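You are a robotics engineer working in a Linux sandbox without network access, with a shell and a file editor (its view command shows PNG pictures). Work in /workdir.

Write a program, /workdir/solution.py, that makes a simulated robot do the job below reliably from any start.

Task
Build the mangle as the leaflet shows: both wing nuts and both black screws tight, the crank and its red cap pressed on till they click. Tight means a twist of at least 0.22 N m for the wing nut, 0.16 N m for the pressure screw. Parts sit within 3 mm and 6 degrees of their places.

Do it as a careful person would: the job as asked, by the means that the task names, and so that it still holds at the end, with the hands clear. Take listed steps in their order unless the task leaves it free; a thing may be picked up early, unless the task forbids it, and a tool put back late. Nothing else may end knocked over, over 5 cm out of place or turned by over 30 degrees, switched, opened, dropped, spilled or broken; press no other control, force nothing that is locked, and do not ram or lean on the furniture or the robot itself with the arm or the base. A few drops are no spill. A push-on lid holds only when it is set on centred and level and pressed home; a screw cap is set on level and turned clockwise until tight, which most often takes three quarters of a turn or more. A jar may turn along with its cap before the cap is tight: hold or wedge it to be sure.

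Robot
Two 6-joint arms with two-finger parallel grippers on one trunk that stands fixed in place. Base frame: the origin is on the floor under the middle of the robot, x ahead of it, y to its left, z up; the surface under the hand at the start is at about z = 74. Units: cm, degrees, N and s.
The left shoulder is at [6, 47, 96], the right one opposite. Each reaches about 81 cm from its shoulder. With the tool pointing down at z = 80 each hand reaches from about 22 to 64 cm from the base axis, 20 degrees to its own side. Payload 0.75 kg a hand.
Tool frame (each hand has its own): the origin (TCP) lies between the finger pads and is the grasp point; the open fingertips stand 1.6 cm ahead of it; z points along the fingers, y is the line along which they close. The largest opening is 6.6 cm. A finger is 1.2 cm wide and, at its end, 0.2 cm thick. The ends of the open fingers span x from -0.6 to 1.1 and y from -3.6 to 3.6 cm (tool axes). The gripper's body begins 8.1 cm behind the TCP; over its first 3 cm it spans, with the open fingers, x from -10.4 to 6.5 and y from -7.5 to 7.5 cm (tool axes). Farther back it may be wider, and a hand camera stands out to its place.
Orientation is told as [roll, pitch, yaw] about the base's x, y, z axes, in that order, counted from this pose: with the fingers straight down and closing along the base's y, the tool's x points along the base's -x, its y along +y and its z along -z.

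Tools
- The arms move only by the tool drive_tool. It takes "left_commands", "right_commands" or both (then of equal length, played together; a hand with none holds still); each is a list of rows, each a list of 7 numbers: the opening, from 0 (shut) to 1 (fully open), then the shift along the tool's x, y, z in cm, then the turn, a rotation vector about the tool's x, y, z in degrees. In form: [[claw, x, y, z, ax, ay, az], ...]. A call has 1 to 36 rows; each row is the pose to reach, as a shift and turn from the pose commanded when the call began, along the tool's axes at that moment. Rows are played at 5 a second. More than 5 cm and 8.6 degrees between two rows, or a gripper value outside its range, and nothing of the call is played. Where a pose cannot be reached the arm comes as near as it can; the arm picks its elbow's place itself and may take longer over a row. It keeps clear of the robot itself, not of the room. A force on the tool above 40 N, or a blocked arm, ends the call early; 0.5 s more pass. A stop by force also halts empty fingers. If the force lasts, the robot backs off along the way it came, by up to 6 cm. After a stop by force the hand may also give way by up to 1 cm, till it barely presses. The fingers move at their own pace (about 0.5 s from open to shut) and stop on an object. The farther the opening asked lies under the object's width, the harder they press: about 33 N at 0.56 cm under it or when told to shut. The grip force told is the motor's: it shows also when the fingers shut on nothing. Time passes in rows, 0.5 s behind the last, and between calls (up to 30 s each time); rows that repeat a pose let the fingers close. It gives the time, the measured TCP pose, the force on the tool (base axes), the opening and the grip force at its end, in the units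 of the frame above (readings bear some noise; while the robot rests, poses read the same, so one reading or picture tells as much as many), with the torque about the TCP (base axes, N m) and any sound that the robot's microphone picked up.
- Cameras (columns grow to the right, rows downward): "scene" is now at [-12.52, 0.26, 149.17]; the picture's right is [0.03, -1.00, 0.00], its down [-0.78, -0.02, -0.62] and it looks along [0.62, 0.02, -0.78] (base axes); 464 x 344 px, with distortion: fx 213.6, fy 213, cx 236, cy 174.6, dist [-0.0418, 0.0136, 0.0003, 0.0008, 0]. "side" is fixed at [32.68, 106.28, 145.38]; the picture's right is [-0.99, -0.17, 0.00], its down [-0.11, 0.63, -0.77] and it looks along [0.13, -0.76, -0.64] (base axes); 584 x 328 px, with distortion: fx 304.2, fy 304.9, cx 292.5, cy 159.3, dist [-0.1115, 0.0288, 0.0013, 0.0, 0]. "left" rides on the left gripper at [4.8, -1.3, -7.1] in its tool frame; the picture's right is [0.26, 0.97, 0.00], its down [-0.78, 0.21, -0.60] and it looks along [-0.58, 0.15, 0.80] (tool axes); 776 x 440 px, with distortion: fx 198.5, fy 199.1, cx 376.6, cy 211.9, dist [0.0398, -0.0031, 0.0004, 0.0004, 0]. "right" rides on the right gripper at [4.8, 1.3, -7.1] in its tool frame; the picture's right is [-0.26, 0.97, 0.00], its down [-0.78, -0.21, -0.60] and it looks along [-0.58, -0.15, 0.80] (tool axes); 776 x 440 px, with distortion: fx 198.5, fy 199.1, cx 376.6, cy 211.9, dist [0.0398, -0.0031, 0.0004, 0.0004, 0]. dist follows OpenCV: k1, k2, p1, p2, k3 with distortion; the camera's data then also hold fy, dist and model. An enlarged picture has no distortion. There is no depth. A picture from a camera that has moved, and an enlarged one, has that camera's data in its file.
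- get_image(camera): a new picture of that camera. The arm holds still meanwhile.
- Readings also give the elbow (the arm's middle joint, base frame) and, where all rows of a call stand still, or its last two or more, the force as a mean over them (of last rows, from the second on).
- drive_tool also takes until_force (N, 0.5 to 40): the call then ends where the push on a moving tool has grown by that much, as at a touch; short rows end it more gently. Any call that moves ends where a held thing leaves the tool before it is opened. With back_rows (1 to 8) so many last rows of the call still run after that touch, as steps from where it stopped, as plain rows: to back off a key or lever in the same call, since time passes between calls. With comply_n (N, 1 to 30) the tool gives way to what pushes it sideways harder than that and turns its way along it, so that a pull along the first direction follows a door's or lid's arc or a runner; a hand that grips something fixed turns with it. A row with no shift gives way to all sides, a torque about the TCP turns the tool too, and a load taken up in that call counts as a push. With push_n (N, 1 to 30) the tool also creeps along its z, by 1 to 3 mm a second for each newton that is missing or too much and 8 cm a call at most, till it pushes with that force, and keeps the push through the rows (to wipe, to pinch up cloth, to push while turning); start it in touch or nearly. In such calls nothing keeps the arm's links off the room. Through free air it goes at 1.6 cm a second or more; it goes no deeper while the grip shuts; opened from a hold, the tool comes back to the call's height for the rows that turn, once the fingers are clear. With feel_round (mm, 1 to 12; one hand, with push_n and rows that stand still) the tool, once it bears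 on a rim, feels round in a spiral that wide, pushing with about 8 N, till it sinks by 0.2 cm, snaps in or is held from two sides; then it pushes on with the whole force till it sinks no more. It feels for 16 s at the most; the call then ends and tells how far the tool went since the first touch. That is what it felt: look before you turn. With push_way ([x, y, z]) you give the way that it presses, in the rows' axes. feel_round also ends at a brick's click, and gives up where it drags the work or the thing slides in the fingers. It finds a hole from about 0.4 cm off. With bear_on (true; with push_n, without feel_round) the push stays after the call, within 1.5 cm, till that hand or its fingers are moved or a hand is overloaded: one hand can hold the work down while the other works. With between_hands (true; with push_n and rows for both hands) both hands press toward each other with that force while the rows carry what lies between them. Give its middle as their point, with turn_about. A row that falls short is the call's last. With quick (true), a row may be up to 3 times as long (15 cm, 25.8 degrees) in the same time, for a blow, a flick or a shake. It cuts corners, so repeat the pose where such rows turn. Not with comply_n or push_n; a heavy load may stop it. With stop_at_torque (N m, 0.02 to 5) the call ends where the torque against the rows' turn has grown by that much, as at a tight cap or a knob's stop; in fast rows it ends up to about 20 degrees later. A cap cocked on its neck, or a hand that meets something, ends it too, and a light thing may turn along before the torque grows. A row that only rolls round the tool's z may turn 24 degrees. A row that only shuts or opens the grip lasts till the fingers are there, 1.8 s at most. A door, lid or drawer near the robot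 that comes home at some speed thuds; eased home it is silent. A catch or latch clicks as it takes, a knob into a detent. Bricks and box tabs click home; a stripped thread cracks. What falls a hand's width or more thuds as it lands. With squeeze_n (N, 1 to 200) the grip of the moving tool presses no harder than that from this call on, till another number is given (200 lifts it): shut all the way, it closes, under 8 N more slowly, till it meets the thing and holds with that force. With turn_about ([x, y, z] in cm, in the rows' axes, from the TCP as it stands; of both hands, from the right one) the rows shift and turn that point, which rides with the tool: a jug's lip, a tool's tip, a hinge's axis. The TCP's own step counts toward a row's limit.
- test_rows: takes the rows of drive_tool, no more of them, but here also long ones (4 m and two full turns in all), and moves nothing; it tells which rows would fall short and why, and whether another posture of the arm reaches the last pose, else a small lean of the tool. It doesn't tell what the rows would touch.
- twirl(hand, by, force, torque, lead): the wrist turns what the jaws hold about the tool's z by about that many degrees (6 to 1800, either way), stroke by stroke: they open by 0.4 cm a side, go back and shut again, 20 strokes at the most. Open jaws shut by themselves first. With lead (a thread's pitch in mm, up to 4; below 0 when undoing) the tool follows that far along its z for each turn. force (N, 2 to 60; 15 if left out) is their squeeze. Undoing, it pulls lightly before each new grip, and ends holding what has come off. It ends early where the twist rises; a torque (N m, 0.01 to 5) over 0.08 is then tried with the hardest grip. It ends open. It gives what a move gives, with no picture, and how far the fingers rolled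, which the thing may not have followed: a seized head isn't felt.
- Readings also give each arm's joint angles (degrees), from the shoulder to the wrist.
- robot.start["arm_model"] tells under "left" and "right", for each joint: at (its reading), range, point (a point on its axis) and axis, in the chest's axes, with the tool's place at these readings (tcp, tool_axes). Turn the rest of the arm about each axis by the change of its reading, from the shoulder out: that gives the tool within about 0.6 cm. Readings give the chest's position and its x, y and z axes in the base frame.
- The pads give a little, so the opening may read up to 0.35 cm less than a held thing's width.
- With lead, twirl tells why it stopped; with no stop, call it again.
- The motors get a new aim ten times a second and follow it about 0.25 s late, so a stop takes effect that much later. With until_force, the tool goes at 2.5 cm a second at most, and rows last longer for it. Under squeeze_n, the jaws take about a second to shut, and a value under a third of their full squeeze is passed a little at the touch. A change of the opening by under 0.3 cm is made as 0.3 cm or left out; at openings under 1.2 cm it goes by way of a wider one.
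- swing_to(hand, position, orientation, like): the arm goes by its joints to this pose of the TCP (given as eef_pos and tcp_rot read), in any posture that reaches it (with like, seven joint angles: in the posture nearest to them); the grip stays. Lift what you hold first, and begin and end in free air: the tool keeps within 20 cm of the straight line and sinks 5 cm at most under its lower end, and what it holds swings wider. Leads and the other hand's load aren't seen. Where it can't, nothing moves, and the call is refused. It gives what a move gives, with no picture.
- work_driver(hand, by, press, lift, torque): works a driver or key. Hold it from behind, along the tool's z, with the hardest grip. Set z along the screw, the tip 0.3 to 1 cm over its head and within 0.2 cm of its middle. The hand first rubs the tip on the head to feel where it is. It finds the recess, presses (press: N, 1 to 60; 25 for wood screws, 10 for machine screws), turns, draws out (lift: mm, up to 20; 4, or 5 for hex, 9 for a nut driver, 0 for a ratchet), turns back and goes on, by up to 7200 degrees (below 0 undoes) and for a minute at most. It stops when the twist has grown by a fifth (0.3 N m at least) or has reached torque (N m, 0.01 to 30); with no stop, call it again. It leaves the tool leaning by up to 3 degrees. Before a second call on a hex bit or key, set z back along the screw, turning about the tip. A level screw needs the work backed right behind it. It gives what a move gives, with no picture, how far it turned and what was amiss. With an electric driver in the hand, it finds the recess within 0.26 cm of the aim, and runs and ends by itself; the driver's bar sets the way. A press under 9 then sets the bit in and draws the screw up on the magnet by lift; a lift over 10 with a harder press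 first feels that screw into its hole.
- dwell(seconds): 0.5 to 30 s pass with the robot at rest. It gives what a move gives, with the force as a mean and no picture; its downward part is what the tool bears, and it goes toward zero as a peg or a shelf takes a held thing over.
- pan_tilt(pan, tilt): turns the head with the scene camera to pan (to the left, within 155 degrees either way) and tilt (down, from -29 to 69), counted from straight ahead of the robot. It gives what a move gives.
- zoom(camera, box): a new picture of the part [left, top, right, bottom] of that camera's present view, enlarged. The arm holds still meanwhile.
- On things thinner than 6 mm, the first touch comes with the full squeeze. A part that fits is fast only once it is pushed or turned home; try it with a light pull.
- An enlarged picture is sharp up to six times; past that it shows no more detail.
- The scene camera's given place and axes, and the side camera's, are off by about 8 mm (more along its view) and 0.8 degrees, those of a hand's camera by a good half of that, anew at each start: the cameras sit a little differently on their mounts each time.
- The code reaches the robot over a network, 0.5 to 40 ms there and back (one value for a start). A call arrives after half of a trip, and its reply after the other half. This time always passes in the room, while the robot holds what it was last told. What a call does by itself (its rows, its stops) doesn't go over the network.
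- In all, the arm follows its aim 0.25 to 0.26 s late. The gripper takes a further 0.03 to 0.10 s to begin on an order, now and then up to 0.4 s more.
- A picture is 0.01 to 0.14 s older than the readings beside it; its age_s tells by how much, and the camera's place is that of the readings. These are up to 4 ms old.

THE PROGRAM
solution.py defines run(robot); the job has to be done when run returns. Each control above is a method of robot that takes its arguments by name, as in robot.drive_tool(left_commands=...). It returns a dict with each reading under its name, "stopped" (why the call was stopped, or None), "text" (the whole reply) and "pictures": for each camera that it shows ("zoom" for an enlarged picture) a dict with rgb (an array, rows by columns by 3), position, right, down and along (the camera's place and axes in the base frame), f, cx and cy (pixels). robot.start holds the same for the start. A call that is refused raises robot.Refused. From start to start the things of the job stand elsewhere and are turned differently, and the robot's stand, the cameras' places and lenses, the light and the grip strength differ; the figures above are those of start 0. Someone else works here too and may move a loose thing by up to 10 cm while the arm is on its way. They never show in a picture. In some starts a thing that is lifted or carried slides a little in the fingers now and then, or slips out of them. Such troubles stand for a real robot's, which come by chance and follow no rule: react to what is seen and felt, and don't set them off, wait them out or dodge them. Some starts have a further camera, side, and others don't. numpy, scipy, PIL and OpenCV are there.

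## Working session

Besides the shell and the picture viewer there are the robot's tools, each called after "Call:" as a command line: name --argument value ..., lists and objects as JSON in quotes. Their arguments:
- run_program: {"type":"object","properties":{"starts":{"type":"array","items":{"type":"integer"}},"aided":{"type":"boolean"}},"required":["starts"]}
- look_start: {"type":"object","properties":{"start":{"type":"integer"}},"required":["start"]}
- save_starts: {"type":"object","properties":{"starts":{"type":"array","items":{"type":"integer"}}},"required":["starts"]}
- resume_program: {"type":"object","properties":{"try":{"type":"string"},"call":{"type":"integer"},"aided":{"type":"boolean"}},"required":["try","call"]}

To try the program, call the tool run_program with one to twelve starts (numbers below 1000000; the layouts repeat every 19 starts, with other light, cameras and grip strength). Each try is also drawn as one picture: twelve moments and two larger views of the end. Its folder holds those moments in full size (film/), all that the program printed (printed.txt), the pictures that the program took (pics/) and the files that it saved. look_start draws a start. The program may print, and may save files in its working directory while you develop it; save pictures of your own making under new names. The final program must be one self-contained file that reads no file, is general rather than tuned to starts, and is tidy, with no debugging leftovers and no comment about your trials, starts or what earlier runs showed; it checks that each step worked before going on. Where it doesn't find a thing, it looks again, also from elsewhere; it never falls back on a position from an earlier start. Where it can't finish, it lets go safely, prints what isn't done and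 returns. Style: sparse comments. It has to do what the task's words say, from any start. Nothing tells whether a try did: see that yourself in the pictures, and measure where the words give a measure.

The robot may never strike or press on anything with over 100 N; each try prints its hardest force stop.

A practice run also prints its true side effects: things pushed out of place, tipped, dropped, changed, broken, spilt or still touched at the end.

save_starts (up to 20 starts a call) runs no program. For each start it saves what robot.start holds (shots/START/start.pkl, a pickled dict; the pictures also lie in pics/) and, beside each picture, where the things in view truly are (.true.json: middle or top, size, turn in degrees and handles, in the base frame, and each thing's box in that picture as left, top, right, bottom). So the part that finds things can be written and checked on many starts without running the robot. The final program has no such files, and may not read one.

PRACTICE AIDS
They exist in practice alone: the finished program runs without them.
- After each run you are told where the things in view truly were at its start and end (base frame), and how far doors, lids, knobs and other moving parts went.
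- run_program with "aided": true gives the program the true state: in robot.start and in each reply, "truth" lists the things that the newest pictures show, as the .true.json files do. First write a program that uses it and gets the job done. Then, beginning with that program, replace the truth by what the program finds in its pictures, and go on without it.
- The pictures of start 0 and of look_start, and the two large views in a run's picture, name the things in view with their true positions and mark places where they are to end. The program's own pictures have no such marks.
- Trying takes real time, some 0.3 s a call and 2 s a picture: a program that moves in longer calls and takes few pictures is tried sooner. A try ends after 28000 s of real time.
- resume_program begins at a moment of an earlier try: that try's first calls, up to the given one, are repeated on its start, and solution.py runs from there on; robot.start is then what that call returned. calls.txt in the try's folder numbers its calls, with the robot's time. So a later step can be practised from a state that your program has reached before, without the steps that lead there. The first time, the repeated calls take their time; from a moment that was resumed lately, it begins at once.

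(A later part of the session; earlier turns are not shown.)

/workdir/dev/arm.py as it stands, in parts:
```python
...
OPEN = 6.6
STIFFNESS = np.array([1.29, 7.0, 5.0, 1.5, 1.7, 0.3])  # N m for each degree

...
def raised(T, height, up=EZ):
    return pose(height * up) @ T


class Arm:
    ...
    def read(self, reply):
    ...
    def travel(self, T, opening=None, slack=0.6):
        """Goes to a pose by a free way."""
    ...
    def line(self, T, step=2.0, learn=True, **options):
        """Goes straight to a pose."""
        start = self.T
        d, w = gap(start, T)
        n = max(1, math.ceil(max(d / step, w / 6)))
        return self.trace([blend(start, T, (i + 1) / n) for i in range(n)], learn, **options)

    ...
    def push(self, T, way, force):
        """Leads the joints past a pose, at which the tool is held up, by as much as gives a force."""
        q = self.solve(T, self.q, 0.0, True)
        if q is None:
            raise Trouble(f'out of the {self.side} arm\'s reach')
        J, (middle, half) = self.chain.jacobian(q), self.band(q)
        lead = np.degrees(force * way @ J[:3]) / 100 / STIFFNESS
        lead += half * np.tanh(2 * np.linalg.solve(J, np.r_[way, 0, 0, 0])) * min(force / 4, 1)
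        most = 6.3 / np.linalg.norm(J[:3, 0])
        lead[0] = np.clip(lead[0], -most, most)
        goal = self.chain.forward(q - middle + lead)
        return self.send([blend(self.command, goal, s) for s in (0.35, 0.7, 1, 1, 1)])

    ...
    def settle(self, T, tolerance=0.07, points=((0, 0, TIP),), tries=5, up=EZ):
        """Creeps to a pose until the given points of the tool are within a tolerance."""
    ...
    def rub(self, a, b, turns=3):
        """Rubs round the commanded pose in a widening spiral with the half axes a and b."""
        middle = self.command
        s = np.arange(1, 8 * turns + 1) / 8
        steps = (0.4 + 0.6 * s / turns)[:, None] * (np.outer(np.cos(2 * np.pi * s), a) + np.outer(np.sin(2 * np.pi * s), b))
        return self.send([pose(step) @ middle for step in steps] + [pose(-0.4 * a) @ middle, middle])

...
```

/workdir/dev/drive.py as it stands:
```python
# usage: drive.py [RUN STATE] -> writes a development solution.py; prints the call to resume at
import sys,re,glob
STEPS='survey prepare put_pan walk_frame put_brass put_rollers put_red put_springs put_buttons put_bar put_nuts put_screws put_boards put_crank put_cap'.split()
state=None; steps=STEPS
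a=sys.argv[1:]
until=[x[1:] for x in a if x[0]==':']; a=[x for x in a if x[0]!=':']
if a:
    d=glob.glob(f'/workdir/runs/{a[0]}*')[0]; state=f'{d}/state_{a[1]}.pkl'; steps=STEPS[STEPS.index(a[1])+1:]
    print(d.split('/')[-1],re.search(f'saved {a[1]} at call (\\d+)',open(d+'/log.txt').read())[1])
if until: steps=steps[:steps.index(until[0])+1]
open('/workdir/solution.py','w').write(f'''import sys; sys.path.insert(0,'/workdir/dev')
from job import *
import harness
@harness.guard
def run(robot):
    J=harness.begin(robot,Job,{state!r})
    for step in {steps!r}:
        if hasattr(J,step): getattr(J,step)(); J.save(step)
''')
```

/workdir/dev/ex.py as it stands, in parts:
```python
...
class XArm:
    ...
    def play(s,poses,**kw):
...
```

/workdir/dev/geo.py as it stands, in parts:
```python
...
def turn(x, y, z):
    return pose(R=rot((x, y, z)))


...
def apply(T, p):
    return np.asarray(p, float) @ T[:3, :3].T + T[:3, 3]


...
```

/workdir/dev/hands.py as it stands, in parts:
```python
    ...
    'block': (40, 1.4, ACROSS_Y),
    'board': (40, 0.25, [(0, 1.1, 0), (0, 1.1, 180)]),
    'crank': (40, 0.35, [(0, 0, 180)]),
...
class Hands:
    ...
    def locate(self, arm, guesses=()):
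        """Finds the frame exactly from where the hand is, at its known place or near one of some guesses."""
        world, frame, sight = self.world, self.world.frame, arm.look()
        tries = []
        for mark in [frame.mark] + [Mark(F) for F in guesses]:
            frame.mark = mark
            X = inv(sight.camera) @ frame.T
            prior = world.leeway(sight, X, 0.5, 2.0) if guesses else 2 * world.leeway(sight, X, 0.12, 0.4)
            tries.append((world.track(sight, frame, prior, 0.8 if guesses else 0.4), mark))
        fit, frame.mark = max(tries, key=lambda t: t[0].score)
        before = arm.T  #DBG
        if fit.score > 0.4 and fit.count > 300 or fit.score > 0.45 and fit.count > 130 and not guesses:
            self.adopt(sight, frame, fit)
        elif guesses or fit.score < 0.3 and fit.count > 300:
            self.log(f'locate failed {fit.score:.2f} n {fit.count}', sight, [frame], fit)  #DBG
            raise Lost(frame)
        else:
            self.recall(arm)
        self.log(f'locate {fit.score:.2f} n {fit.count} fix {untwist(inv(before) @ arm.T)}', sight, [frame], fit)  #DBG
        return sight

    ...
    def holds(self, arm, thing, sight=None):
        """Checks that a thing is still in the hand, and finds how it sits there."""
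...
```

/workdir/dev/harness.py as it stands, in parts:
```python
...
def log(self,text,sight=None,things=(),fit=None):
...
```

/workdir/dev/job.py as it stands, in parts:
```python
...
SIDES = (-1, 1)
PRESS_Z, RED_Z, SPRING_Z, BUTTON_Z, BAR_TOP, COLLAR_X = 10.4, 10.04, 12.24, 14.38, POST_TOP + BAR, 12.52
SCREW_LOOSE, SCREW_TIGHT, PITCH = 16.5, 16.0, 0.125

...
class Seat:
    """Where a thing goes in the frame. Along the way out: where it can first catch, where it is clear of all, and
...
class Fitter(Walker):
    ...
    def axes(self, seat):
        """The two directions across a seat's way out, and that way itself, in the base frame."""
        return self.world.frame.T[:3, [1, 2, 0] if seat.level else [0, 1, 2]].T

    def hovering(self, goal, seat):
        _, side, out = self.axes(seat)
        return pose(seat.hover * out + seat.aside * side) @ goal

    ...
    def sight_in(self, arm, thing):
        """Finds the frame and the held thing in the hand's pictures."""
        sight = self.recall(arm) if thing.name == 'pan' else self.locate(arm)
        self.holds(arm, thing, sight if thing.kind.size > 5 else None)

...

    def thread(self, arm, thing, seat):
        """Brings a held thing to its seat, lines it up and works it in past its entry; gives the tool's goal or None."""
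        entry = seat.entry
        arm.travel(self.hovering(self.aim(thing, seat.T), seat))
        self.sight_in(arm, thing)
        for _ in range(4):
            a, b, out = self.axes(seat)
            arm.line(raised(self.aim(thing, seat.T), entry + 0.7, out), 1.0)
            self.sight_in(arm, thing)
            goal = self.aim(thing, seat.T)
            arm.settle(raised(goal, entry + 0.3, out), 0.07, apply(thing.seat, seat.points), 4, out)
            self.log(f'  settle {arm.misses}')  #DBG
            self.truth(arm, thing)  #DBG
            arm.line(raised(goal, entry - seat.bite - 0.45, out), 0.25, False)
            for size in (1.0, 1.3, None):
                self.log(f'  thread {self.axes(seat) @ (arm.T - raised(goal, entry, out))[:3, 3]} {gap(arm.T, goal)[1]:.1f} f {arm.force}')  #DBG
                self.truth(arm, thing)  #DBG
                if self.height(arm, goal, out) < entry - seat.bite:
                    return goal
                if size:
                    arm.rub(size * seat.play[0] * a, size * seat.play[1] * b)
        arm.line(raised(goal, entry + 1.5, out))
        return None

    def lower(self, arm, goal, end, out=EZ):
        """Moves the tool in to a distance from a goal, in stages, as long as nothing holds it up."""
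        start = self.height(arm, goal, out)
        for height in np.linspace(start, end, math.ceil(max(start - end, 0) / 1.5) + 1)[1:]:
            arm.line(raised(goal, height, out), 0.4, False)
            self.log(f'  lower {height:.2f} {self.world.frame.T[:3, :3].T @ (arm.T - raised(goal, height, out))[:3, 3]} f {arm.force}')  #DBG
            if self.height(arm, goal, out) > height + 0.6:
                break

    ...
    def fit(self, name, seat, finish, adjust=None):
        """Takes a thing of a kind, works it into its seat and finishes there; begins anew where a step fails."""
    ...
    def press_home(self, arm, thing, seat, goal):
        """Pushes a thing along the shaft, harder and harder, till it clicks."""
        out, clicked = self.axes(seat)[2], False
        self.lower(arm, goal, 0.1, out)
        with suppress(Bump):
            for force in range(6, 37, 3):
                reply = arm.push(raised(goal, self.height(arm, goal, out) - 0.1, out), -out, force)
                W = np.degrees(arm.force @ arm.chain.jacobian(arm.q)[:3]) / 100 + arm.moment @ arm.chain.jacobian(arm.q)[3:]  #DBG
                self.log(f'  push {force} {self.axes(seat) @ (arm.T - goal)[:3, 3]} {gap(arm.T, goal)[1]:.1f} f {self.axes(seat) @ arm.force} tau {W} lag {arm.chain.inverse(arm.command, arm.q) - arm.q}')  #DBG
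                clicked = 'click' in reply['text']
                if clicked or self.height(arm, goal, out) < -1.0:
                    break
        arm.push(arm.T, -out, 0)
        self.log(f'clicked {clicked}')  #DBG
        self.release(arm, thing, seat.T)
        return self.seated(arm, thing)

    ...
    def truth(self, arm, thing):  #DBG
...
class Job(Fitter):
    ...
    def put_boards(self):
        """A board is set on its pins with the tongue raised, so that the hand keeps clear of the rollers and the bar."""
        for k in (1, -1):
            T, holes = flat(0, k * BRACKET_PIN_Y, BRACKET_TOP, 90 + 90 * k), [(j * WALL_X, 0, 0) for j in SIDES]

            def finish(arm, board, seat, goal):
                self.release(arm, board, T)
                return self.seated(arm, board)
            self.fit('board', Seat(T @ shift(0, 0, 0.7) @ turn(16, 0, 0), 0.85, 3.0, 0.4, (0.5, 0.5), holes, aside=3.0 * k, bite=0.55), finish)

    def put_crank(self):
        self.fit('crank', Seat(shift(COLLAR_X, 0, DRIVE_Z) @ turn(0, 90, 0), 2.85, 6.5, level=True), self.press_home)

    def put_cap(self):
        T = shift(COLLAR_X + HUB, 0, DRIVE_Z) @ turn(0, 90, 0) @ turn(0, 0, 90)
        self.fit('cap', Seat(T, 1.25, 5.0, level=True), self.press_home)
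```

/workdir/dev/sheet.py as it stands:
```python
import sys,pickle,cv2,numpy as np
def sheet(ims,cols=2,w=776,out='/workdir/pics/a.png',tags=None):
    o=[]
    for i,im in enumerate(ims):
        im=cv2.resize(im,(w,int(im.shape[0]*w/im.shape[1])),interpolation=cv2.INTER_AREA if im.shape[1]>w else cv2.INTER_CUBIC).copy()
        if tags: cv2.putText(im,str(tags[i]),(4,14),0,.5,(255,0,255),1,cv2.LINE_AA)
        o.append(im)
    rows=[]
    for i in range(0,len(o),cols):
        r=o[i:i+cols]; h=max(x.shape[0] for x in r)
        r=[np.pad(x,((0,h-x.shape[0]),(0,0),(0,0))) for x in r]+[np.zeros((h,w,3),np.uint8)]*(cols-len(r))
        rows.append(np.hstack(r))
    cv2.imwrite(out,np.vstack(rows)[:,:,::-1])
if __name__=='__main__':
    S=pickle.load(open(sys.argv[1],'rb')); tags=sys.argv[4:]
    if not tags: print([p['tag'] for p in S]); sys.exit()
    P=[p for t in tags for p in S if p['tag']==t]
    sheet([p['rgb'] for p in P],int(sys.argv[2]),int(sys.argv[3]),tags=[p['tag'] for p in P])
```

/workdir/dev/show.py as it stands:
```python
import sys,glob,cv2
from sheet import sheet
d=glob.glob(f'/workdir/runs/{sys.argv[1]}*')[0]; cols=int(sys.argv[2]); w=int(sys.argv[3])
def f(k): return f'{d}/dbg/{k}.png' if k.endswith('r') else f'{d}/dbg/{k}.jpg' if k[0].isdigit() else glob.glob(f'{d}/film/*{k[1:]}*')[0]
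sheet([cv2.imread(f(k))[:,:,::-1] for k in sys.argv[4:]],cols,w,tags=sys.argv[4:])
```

```bash
cd /workdir/dev; ./lg 045 | cut -c1-200; grep -i "click" ../runs/045*/texts.txt | cut -c1-250
```

```text
[818 1151s] fetch board lean 0 height 0.0
[821 1157s] spot board 0.77 edges 0.85 <1>
[827 1163s] take board left miss [0.03 0.05 0.12 0. 0.08 -0.14] opening 5.72 settle [0.31, 0.05]
[830 1172s] locate 0.48 n 168 fix [0.21 -0.14 -0.01 -0.01 -0.25 -0.15] <2>
[830 1172s] holds board 0.79 [0.18 -0.02 -0.01 -0.72 -0.95 0.1 ] 0.79 [0.18 -0.03 0. -1.16 -1.04 0.1 ] <3>
[832 1174s] locate 0.43 n 160 fix [0. -0. 0. 0. 0. -0.] <4>
[832 1174s] holds board 0.82 [0.11 -0.01 -0. -0.6 -0.25 -0.16] 0.86 [-0.12 -0.02 0.02 -0.76 0.16 -0.17] <5>
[834 1176s] settle [0.11, 0.14, 0.08]
[834 1176s] truth feed board off [-0.49 -0.16 0.01] yaw 89.0 tilt 15
[835 1177s] thread [-0.01 0.03 -0.02] 0.7 f [-1.9 1.9 11.8]
[835 1177s] truth feed board off [-0.54 -0.12 0. ] yaw 89.0 tilt 14
[836 1183s] thread [0.11 0.31 -0.17] 1.4 f [1. 0.1 9.9]
[836 1183s] truth feed board off [-0.57 -0.11 0.04] yaw 89.0 tilt 13
[837 1189s] thread [0.07 0.31 -0.23] 1.3 f [1.7 -0.7 11.2]
[837 1189s] truth feed board off [-0.53 -0.11 0.1 ] yaw 89.0 tilt 13
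[839 1189s] locate 0.42 n 158 fix [0. 0. 0. 0. 0. 0.] <6>
[839 1189s] holds board 0.79 [0.08 -0.02 -0.07 -0.27 -1.11 -0.23] 0.86 [-0.21 0. -0.07 0.21 -0.49 -0.22] <7>
[841 1191s] settle [0.61, 0.11, 0.09]
[841 1191s] truth feed board off [-0.26 -0.16 0.02] yaw 89.0 tilt 14
[842 1193s] thread [0.2 0.1 -0.81] 0.3 f [0.9 -0.8 5.3]
[842 1193s] truth feed board off [-0.25 -0.18 0.09] yaw 90.0 tilt 14
[846 1195s] locate 0.40 n 281 fix [0. 0. 0. 0. 0. 0.] <8>
[847 1195s] inspect board 0.58 n 391 off [0.07 0.14 0.01] [-0.04 -0.09 0.35] <9>
[847 1195s] truth feed board off [-0.12 -0.04 0.01] yaw 90.0 tilt 0
[847 1195s] fetch board lean 0 height 0.0
[849 1200s] spot board 0.81 edges 0.88 <10>
[853 1205s] take board left miss [-0.25 0.05 0. -0.21 -0.65 0.09] opening 5.72 settle [0.09, 0.08]
[856 1212s] locate 0.59 n 169 fix [0.22 0.03 -0.03 0.09 -0.16 0.11] <11>
[856 1212s] holds board 0.55 [0.2 0.01 0.03 0.36 -0.23 -0.02] 0.56 [0.16 0.01 0.04 0.41 -0.18 -0.05] <12>
[858 1213s] locate 0.60 n 169 fix [-0.05 -0.02 0.01 0.08 0.17 -0.09] <13>
[858 1213s] holds board 0.63 [0.11 0. -0.02 0.08 -0.2 0.03] 0.64 [-0.01 -0. -0.01 -0.09 0.03 -0.01] <14>
[859 1214s] settle [0.26, 0.06]
[859 1214s] truth feed board off [0.46 0.04 0.01] yaw -90.0 tilt 16
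[860 1216s] thread [0.09 0.13 -0.1 ] 0.8 f [-5.5 6.2 20.7]
[860 1216s] truth feed board off [0.44 -0.06 0.08] yaw -90.0 tilt 15
[861 1222s] thread [0.18 0.13 -0.35] 1.1 f [-2.8 3.4 16.2]
[861 1222s] truth feed board off [0.35 -0.07 0.33] yaw -90.0 tilt 14
[862 1227s] thread [0.23 -0.18 -0.54] 0.8 f [-4.8 3.7 17.3]
[862 1227s] truth feed board off [0.31 -0.15 0.41] yaw -90.0 tilt 14
[864 1228s] locate 0.59 n 169 fix [0.02 -0.02 0.01 -0.01 0.01 -0.01] <15>
[864 1228s] holds board 0.51 [0.1 0.02 -0.27 0.07 -1.38 -0.36] 0.66 [-0.08 0.03 -0.4 1.3 -0.32 -0.61] <16>
[866 1230s] settle [0.57, 0.17, 0.08]
[866 1230s] truth feed board off [0.25 0.01 -0.01] yaw -90.0 tilt 15
[867 1232s] thread [0.15 0.09 -0.14] 0.7 f [-6.8 5.4 20.5]
[867 1232s] truth feed board off [0.29 -0.02 0.13] yaw -91.0 tilt 14
[868 1238s] thread [0.11 0.1 -0.78] 0.5 f [-0.6 0.4 12.1]
[868 1238s] truth feed board off [0.23 -0.12 0.56] yaw -90.0 tilt 5
[872 1241s] locate 0.48 n 299 fix [-0.01 -0.04 -0. -0.06 -0.03 -0.11] <17>
[873 1241s] inspect board 0.33 n 373 off [-0.19 0.18 -0.02] [0.45 -0.15 0.05] <18>
[873 1241s] truth feed board off [0.53 0.43 0.43] yaw -90.0 tilt 90
[873 1241s] === saved put_boards at call 873
[873 1241s] shift crank by right to [32. -22.] 60 lean 0
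[876 1248s] spot crank 0.74 edges 0.66 <19>
[881 1254s] take crank right miss [-0.08 -0.07 0.06 -0.09 -0.34 0.52] opening 2.32 settle [0.19, 0.1, 0.04]
[884 1257s] holds crank 0.61 [0.02 0. 0.01 0.16 -0.17 0.06] 0.61 [0.02 0. 0.02 0.22 -0.46 0.08] <20>
[889 1263s] fetch crank lean 30 height 0.0
[891 1271s] spot crank 0.68 edges 0.62 <21>
[895 1275s] take crank right miss [0.14 0.05 0.02 -0.07 0.1 0.01] opening 2.32 settle [0.14, 0.06]
[899 1286s] locate 0.59 n 345 fix [-0. 0.07 0.07 -0.29 0.02 -0.04] <22>
[900 1286s] holds crank 0.55 [-0.04 -0.01 0.05 0.41 0.5 -1.04] 0.58 [-0.1 0. 0.16 0.95 1.72 -1.01] <23>
[902 1287s] locate 0.66 n 309 fix [0.02 -0.01 -0.02 0.14 -0.01 0.11] <24>
[903 1287s] holds crank 0.54 [-0.02 0.01 0.03 0.24 0.23 -0.11] 0.56 [-0.07 0.01 0.12 0.68 1.28 0.06] <25>
[905 1289s] settle [0.27, 0.12, 0.08]
[906 1290s] thread [0.1 -0.12 -0.47] 0.1 f [-5.4 -10.5 3.9]
[907 1291s] lower 1.24 [0.32 0.16 -0.12] f [-3.6 -9.2 1.9]
[908 1293s] lower 0.10 [0.36 0.2 -0.16] f [-0.9 -2.2 0.5]
[909 1294s] push 6 [0.13 -0.15 0.23] 0.3 f [1.62 0.2 2.89] tau [-1.86 0.01 0.22 -0.01 -0.48 -0.02] lag [1.42 -1. -1.17 0.14 0.54 0.28]
[910 1296s] push 9 [-0.1 -0.15 0.06] 0.2 f [0.14 -1. 4.7 ] tau [-1.59 1.11 1.37 -0.36 -0.45 -0.06] lag [2.08 -0.83 -1.79 -0.04 0.48 0.62]
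[911 1297s] push 12 [-0.11 -0.12 -0.08] 0.4 f [0.66 -1.5 7.5 ] tau [-2.74 1.76 2.17 -0.52 -0.75 -0.03] lag [2.79 -0.74 -2.14 -0.26 0.72 0.77]
[912 1299s] push 15 [-0.09 -0.11 -0.32] 0.4 f [2. 1. 12.69] tau [-5.16 0.71 2.23 -0.46 -1.03 -0.01] lag [3.49 -0.92 -2.03 -0.21 0.85 0.82]
[913 1300s] push 18 [-0.11 -0.12 -0.44] 0.3 f [-0.06 1.4 18.7 ] tau [-6.06 1.23 3.75 -0.73 -0.95 0.04] lag [4.32 -0.84 -2.4 0.04 0.85 0.88]
[914 1302s] push 21 [-0.07 -0.13 -0.56] 0.3 f [-0.34 2. 21.7 ] tau [-6.86 1.3 4.34 -0.91 -1.04 0.02] lag [5.11 -0.93 -2.45 0.23 0.91 0.75]
[915 1303s] push 24 [-0.07 -0.14 -0.64] 0.5 f [-0.63 1.2 22.21] tau [-6.75 1.87 4.78 -1.01 -0.92 0.05] lag [5.43 -0.93 -2.67 0.37 1.01 0.4 ]
[916 1305s] push 27 [-0.08 -0.13 -0.71] 0.2 f [-0.03 0.4 22.5 ] tau [-7.24 2.35 5.02 -1.05 -1.2 0.05] lag [5.46 -0.99 -2.79 0.49 0.96 0.8 ]
[917 1306s] push 30 [-0.08 -0.12 -0.75] 0.3 f [-0.24 -0.3 21.6 ] tau [-6.79 2.68 5.08 -1.08 -1.1 0.05] lag [5.47 -0.96 -2.91 1.01 1.11 0.25]
[918 1308s] push 33 [-0.06 -0.11 -0.8 ] 0.3 f [-0.53 -0.9 22.3 ] tau [-6.84 3.2 5.55 -1.18 -1.14 0.07] lag [5.46 -1.02 -3.08 0.81 1.22 0.47]
[919 1309s] push 36 [-0.07 -0.06 -0.96] 0.3 f [-0.15 -2.3 20.5 ] tau [-6.64 3.83 5.55 -1.17 -1.42 0.07] lag [5.44 -1.22 -2.92 0.96 1.06 0.36]
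[920 1311s] clicked False
[924 1314s] locate 0.61 n 356 fix [-0.04 0.01 0.01 0.08 0.01 0.1 ] <26>
[925 1314s] inspect crank 0.60 n 361 off [-0.14 -0.12 0.07] [6.35 -0.56 -0.5 ] <27>
[925 1314s] === saved put_crank at call 925
[925 1314s] fetch cap lean 35 height 0.0
[927 1318s] spot cap 0.89 edges 0.84 <28>
[932 1323s] take cap right miss [-0.11 -0.04 0.02 0.12 -0.29 0.1 ] opening 2.06 settle [0.32, 0.09]
[935 1330s] locate 0.50 n 412 fix [-0. -0.12 -0.01 -0.11 0.01 -0.01] <29>
[936 1330s] holds cap 0.54 [0.08 -0.01 0.04 -0.5 0.27 0.17] 0.54 [0.07 -0.02 0.06 -0.88 0.54 0.25] <30>
[938 1332s] locate 0.50 n 391 fix [0. -0.02 -0.02 0.09 0. -0.02] <31>
[939 1332s] holds cap 0.52 [0.01 -0.01 -0.02 -0.45 0.1 0.17] 0.54 [-0.01 -0.02 0. -0.86 1.16 0.29] <32>
[941 1334s] settle [0.21, 0.16, 0.07]
[942 1335s] thread [0. -0.17 -0.4 ] 0.5 f [-5.7 -9.6 5.3]
[943 1336s] lower 0.10 [0.62 0.06 -0.3 ] f [-7.4 -11.9 4.3]
[944 1338s] push 6 [-0.02 -0.32 0.6 ] 0.2 f [-0.64 2.5 7.31] tau [-2.05 -0.7 0.9 -0.23 -0.07 -0.04] lag [1.49 -0.99 -1.45 0.03 0.26 0.5 ]
[945 1339s] push 9 [-0.03 -0.32 0.57] 0.3 f [-0.82 1.9 10.71] tau [-3.02 0.07 1.95 -0.51 -0.19 -0.04] lag [2.28 -0.9 -1.74 0.47 0.4 0.25]
[946 1341s] push 12 [-0.03 -0.22 0.44] 0.2 f [-0.41 0.6 12.2 ] tau [-3.73 1.03 2.7 -0.68 -0.45 0. ] lag [2.99 -0.94 -1.78 0.39 0.43 0.34]
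[947 1342s] push 15 [-0.03 -0.24 0.4 ] 0.2 f [-0.47 0.6 17.5 ] tau [-5.43 1.68 4.01 -0.95 -0.7 0.06] lag [3.73 -0.84 -2.21 0.3 0.77 0.64]
[948 1344s] push 18 [-0.06 -0.25 0.38] 0.2 f [-1.06 0.8 19.01] tau [-5.63 1.77 4.4 -1.06 -0.68 0.04] lag [4.49 -0.88 -2.4 0.44 0.77 0.71]
[949 1345s] push 21 [-0.08 -0.26 0.36] 0.3 f [-0.32 1. 23.3 ] tau [-7.44 2.07 5.19 -1.33 -1.12 0.01] lag [5.21 -0.92 -2.5 0.75 0.9 0.44]
[950 1347s] push 24 [-0.1 -0.28 0.35] 0.6 f [-1.6 2.2 26.31] tau [-7.76 1.82 5.75 -1.49 -0.94 -0. ] lag [5.74 -0.98 -2.52 1.49 0.9 -0.02]
[951 1348s] push 27 [-0.1 -0.29 0.33] 0.6 f [-0.71 1.9 25.41] tau [-7.85 1.81 5.45 -1.48 -1.01 -0.05] lag [5.76 -1.09 -2.56 1.75 0.88 -0.15]
[952 1350s] push 30 [-0.11 -0.3 0.31] 0.6 f [-0.9 1.1 27.01] tau [-8.28 2.49 6.14 -1.59 -1.06 0.01] lag [5.77 -1.16 -2.68 1.88 0.9 -0.32]
[953 1351s] push 33 [-0.09 -0.3 0.21] 0.4 f [-1.11 -0.7 25.61] tau [-7.69 3.43 6.46 -1.75 -1.17 -0.08] lag [5.71 -1.29 -2.84 1.23 1.08 0.58]
[954 1353s] push 36 [-0.09 -0.3 0.19] 0.4 f [-1.99 0.6 28.22] tau [-8.12 3.07 6.84 -1.76 -0.98 0.01] lag [5.79 -1.28 -3.05 1.58 1.02 0.1 ]
[955 1354s] clicked False
[959 1357s] locate 0.47 n 425 fix [0.04 0.06 0.02 -0.01 0.01 0.03] <33>
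[960 1357s] inspect cap 0.04 n 111 off [-0.06 0.09 0.23] [-0. -0.08 0.01] <34>
[960 1357s] === saved put_cap at call 960
```

```bash
cd /workdir/dev; python show.py 045 2 780 27 27r 32 34; ls ../runs/045*/film
```

```text
00_1151s.png
01_1151s.png
02_1213s.png
03_1213s.png
04_1213s.png
05_1283s.png
06_1283s.png
07_1351s.png
08_1351s.png
09_1351s.png
10_1357s.png
11_1357s.png
```

View /workdir/pics/a.png

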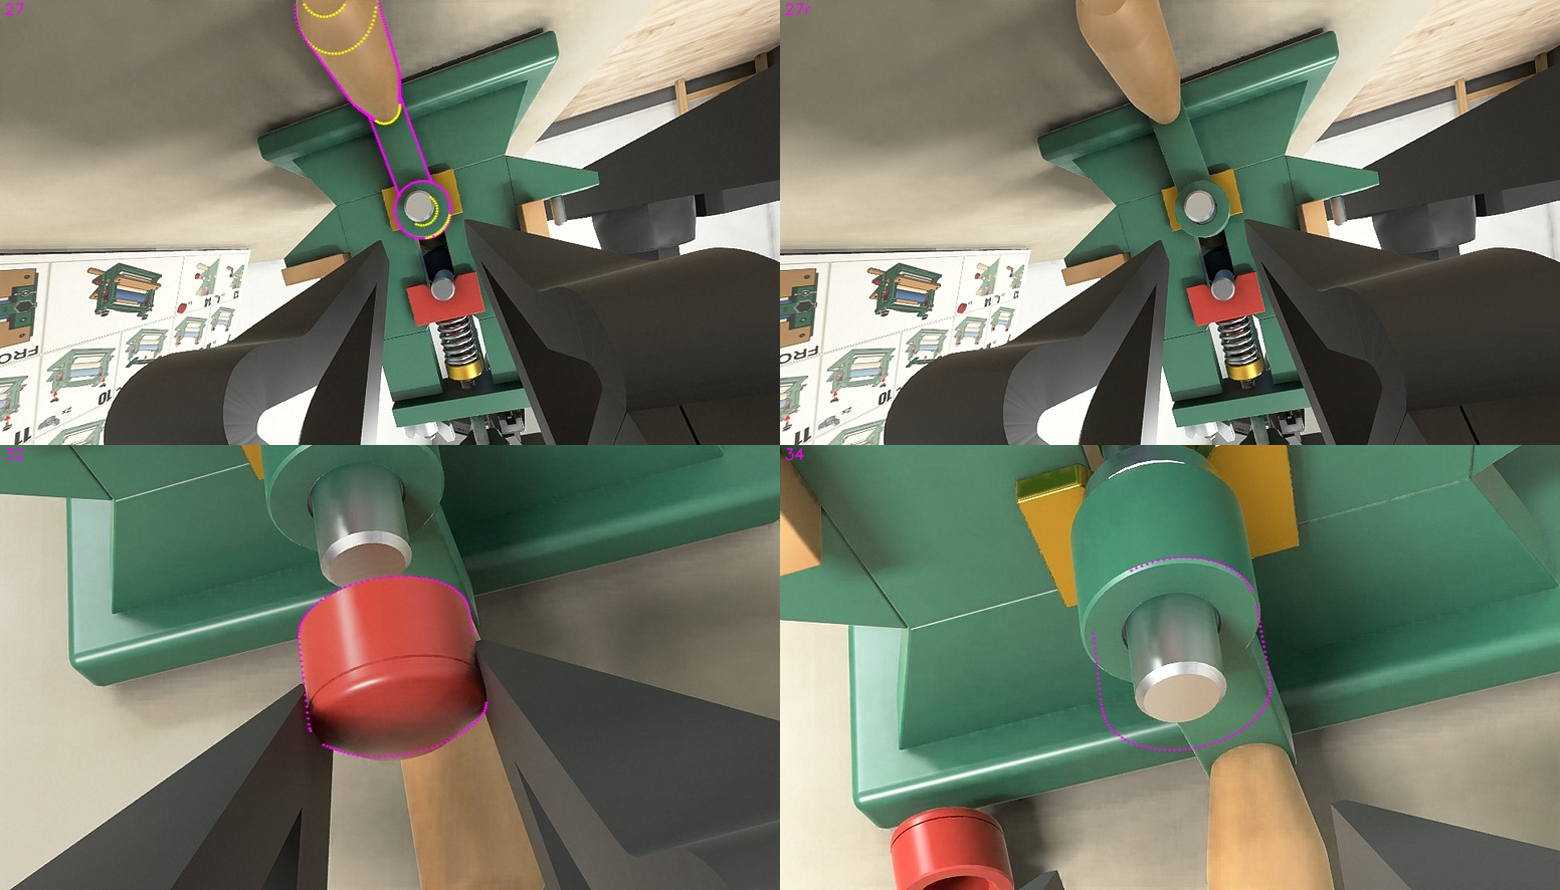

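```bash
cd /workdir/dev; python - <<'E'
s=open('arm.py').read()
s=s.replace("[1.29, 7.0, 5.0, 1.5, 1.7, 0.3]","[1.3, 8.0, 3.3, 1.1, 1.15, 0.3]")
s=s.replace("most = 6.3 /","most = 6.8 /")
open('arm.py','w').write(s)
s=open('hands.py').read()
s=s.replace(" or fit.score > 0.45 and fit.count > 130 and not guesses:",":")
s=s.replace("'board': (40, 0.25,","'board': (40, 0.15,")
open('hands.py','w').write(s)
s=open('job.py').read()
a=s.index("    def thread(self"); b=s.index("    def lower(self")
s=s[:a]+'''    def work_in(self, arm, goal, seat):
        """Feeds a thing in by short steps, and rubs it round wherever it is held up. True once it is past its entry."""
        a, b, out = self.axes(seat)
        sizes, aim = [1.0, 1.3], seat.entry - 0.3
        for _ in range(10):
            arm.line(raised(goal, aim, out), 0.25, False)
            height = self.height(arm, goal, out)
            self.log(f'  feed {aim - seat.entry:.2f} {self.axes(seat) @ (arm.T - raised(goal, seat.entry, out))[:3, 3]} {gap(arm.T, goal)[1]:.1f} f {self.axes(seat) @ arm.force}')  #DBG
            if height >= seat.entry - seat.bite and height > aim + 0.15 and arm.force @ out > 4:
                if not sizes:
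                    return False
                size = sizes.pop(0)
                arm.rub(size * seat.play[0] * a, size * seat.play[1] * b)
                height = self.height(arm, goal, out)
                self.log(f'  rubbed {self.axes(seat) @ (arm.T - raised(goal, seat.entry, out))[:3, 3]} {gap(arm.T, goal)[1]:.1f} f {self.axes(seat) @ arm.force}')  #DBG
            if height < seat.entry - seat.bite:
                return True
            aim = min(height, seat.entry + 0.1) - 0.4
        return False

    def thread(self, arm, thing, seat):
        """Brings a held thing to its seat, lines it up and works it in past its entry; gives the tool's goal or None."""
        out = self.axes(seat)[2]
        arm.travel(self.hovering(self.aim(thing, seat.T), seat))
        self.sight_in(arm, thing)
        for _ in range(4):
            arm.line(raised(self.aim(thing, seat.T), seat.entry + 0.7, out), 1.0)
            self.sight_in(arm, thing)
            goal = self.aim(thing, seat.T)
            arm.settle(raised(goal, seat.entry + 0.3, out), 0.07, apply(thing.seat, seat.points), 4, out)
            self.log(f'  settle {arm.misses}')  #DBG
            self.truth(arm, thing)  #DBG
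            if self.work_in(arm, goal, seat):
                self.truth(arm, thing)  #DBG
                return goal
        arm.line(raised(goal, seat.entry + 1.5, out))
        return None

'''+s[b:]
s=s.replace("POST_TOP + BAR, 12.52\n","POST_TOP + BAR, 12.23\n")
s=s.replace("turn(0, 90, 0), 2.85, 6.5, level=True)","turn(0, 90, 0), 3.1, 6.5, play=(0.65, 0.9), level=True, bite=0.9)")
s=s.replace("Seat(T, 1.25, 5.0, level=True)","Seat(T, 1.25, 5.0, play=(0.65, 0.9), level=True, bite=0.55)")
s=s.replace("self.lower(arm, goal, 0.1, out)","self.lower(arm, goal, 0.3, out)")
s=s.replace("""        self.log(f'clicked {clicked}')  #DBG
""","""        self.log(f'clicked {clicked} {self.axes(seat) @ (arm.T - goal)[:3, 3]} f {self.axes(seat) @ arm.force}')  #DBG
        self.holds(arm, thing)  #DBG
""")
s=s.replace("0.4, (0.5, 0.5), holes","0.4, (0.9, 0.45), holes")
open('job.py','w').write(s)
E
python drive.py 045 put_boards
```

```text
045_start0 873
```

Call:
resume_program --try "045_start0" --call 873 --aided true

```text
start 0: the program ran to its end; ended at 1422 s after 125 calls; force stops 0; side effects: none; picture: runs/046_start0/film.png
truly, at the start (base frame, cm): mangle frame middle [55.0, 18.3, 83.8], turned -76.0 degrees; drip pan middle [63.8, -14.0, 75.0], turned -63.0 degrees; drive roller middle [44.7, 38.4, 76.8], turned -92.0 degrees; pressure roller middle [43.5, 46.1, 76.8], turned -92.0 degrees; top bar middle [35.6, 16.8, 75.3], turned -96.0 degrees; brass bearing middle [32.2, 0.1, 75.1], turned -85.0 degrees; sliding bearing middle [40.4, 1.4, 75.7], turned -98.0 degrees; coil spring middle [39.9, -11.9, 75.4], turned -96.0 degrees; spring button middle [34.6, -12.5, 74.7], turned -92.0 degrees; feed board middle [62.6, 56.1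, 74.5], turned 6.0 degrees; brass bearing middle [31.9, -5.5, 75.1], turned -104.0 degrees; sliding bearing middle [38.6, -5.5, 75.7], turned -114.0 degrees; coil spring middle [36.9, -17.0, 75.4], turned -90.0 degrees; spring button middle [44.0, -24.0, 74.7], turned -64.0 degrees; feed board middle [48.4, 67.7, 74.5], turned -2.0 degrees; wing nut middle [46.4, -0.5, 75.0], turned -2.0 degrees
truly, at the end (base frame, cm): mangle frame middle [38.5, 20.8, 83.8], turned -90.0 degrees; drip pan middle [38.6, 20.7, 76.6], turned -90.0 degrees; drive roller middle [38.6, 19.6, 80.4], turned -180.0 degrees; pressure roller middle [38.7, 20.9, 84.3], turned -180.0 degrees; top bar middle [38.5, 20.8, 91.9], turned -90.0 degrees; brass bearing middle [38.6, 31.4, 79.7], turned -90.0 degrees; sliding bearing middle [38.6, 31.4, 85.6], turned -90.0 degrees; coil spring middle [38.6, 31.4, 87.5], turned 4.0 degrees; spring button middle [38.7, 31.4, 89.0], turned -31.0 degrees; feed board middle [33.4, 20.5, 82.1], turned -90.0 degrees; brass bearing middle [38.5, 10.4, 79.7], turned -90.0 degrees; sliding bearing middle [38.5, 10.4, 85.6], turned -90.0 degrees; coil spring middle [38.4, 10.4, 87.5], turned -34.0 degrees; spring button middle [38.2, 10.4, 89.0], turned 36.0 degrees; feed board middle [44.3, 20.8, 81.7], turned 90.0 degrees; wing nut middle [35.5, 31.3, 92.8], turned -130.0 degrees
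real 479
```

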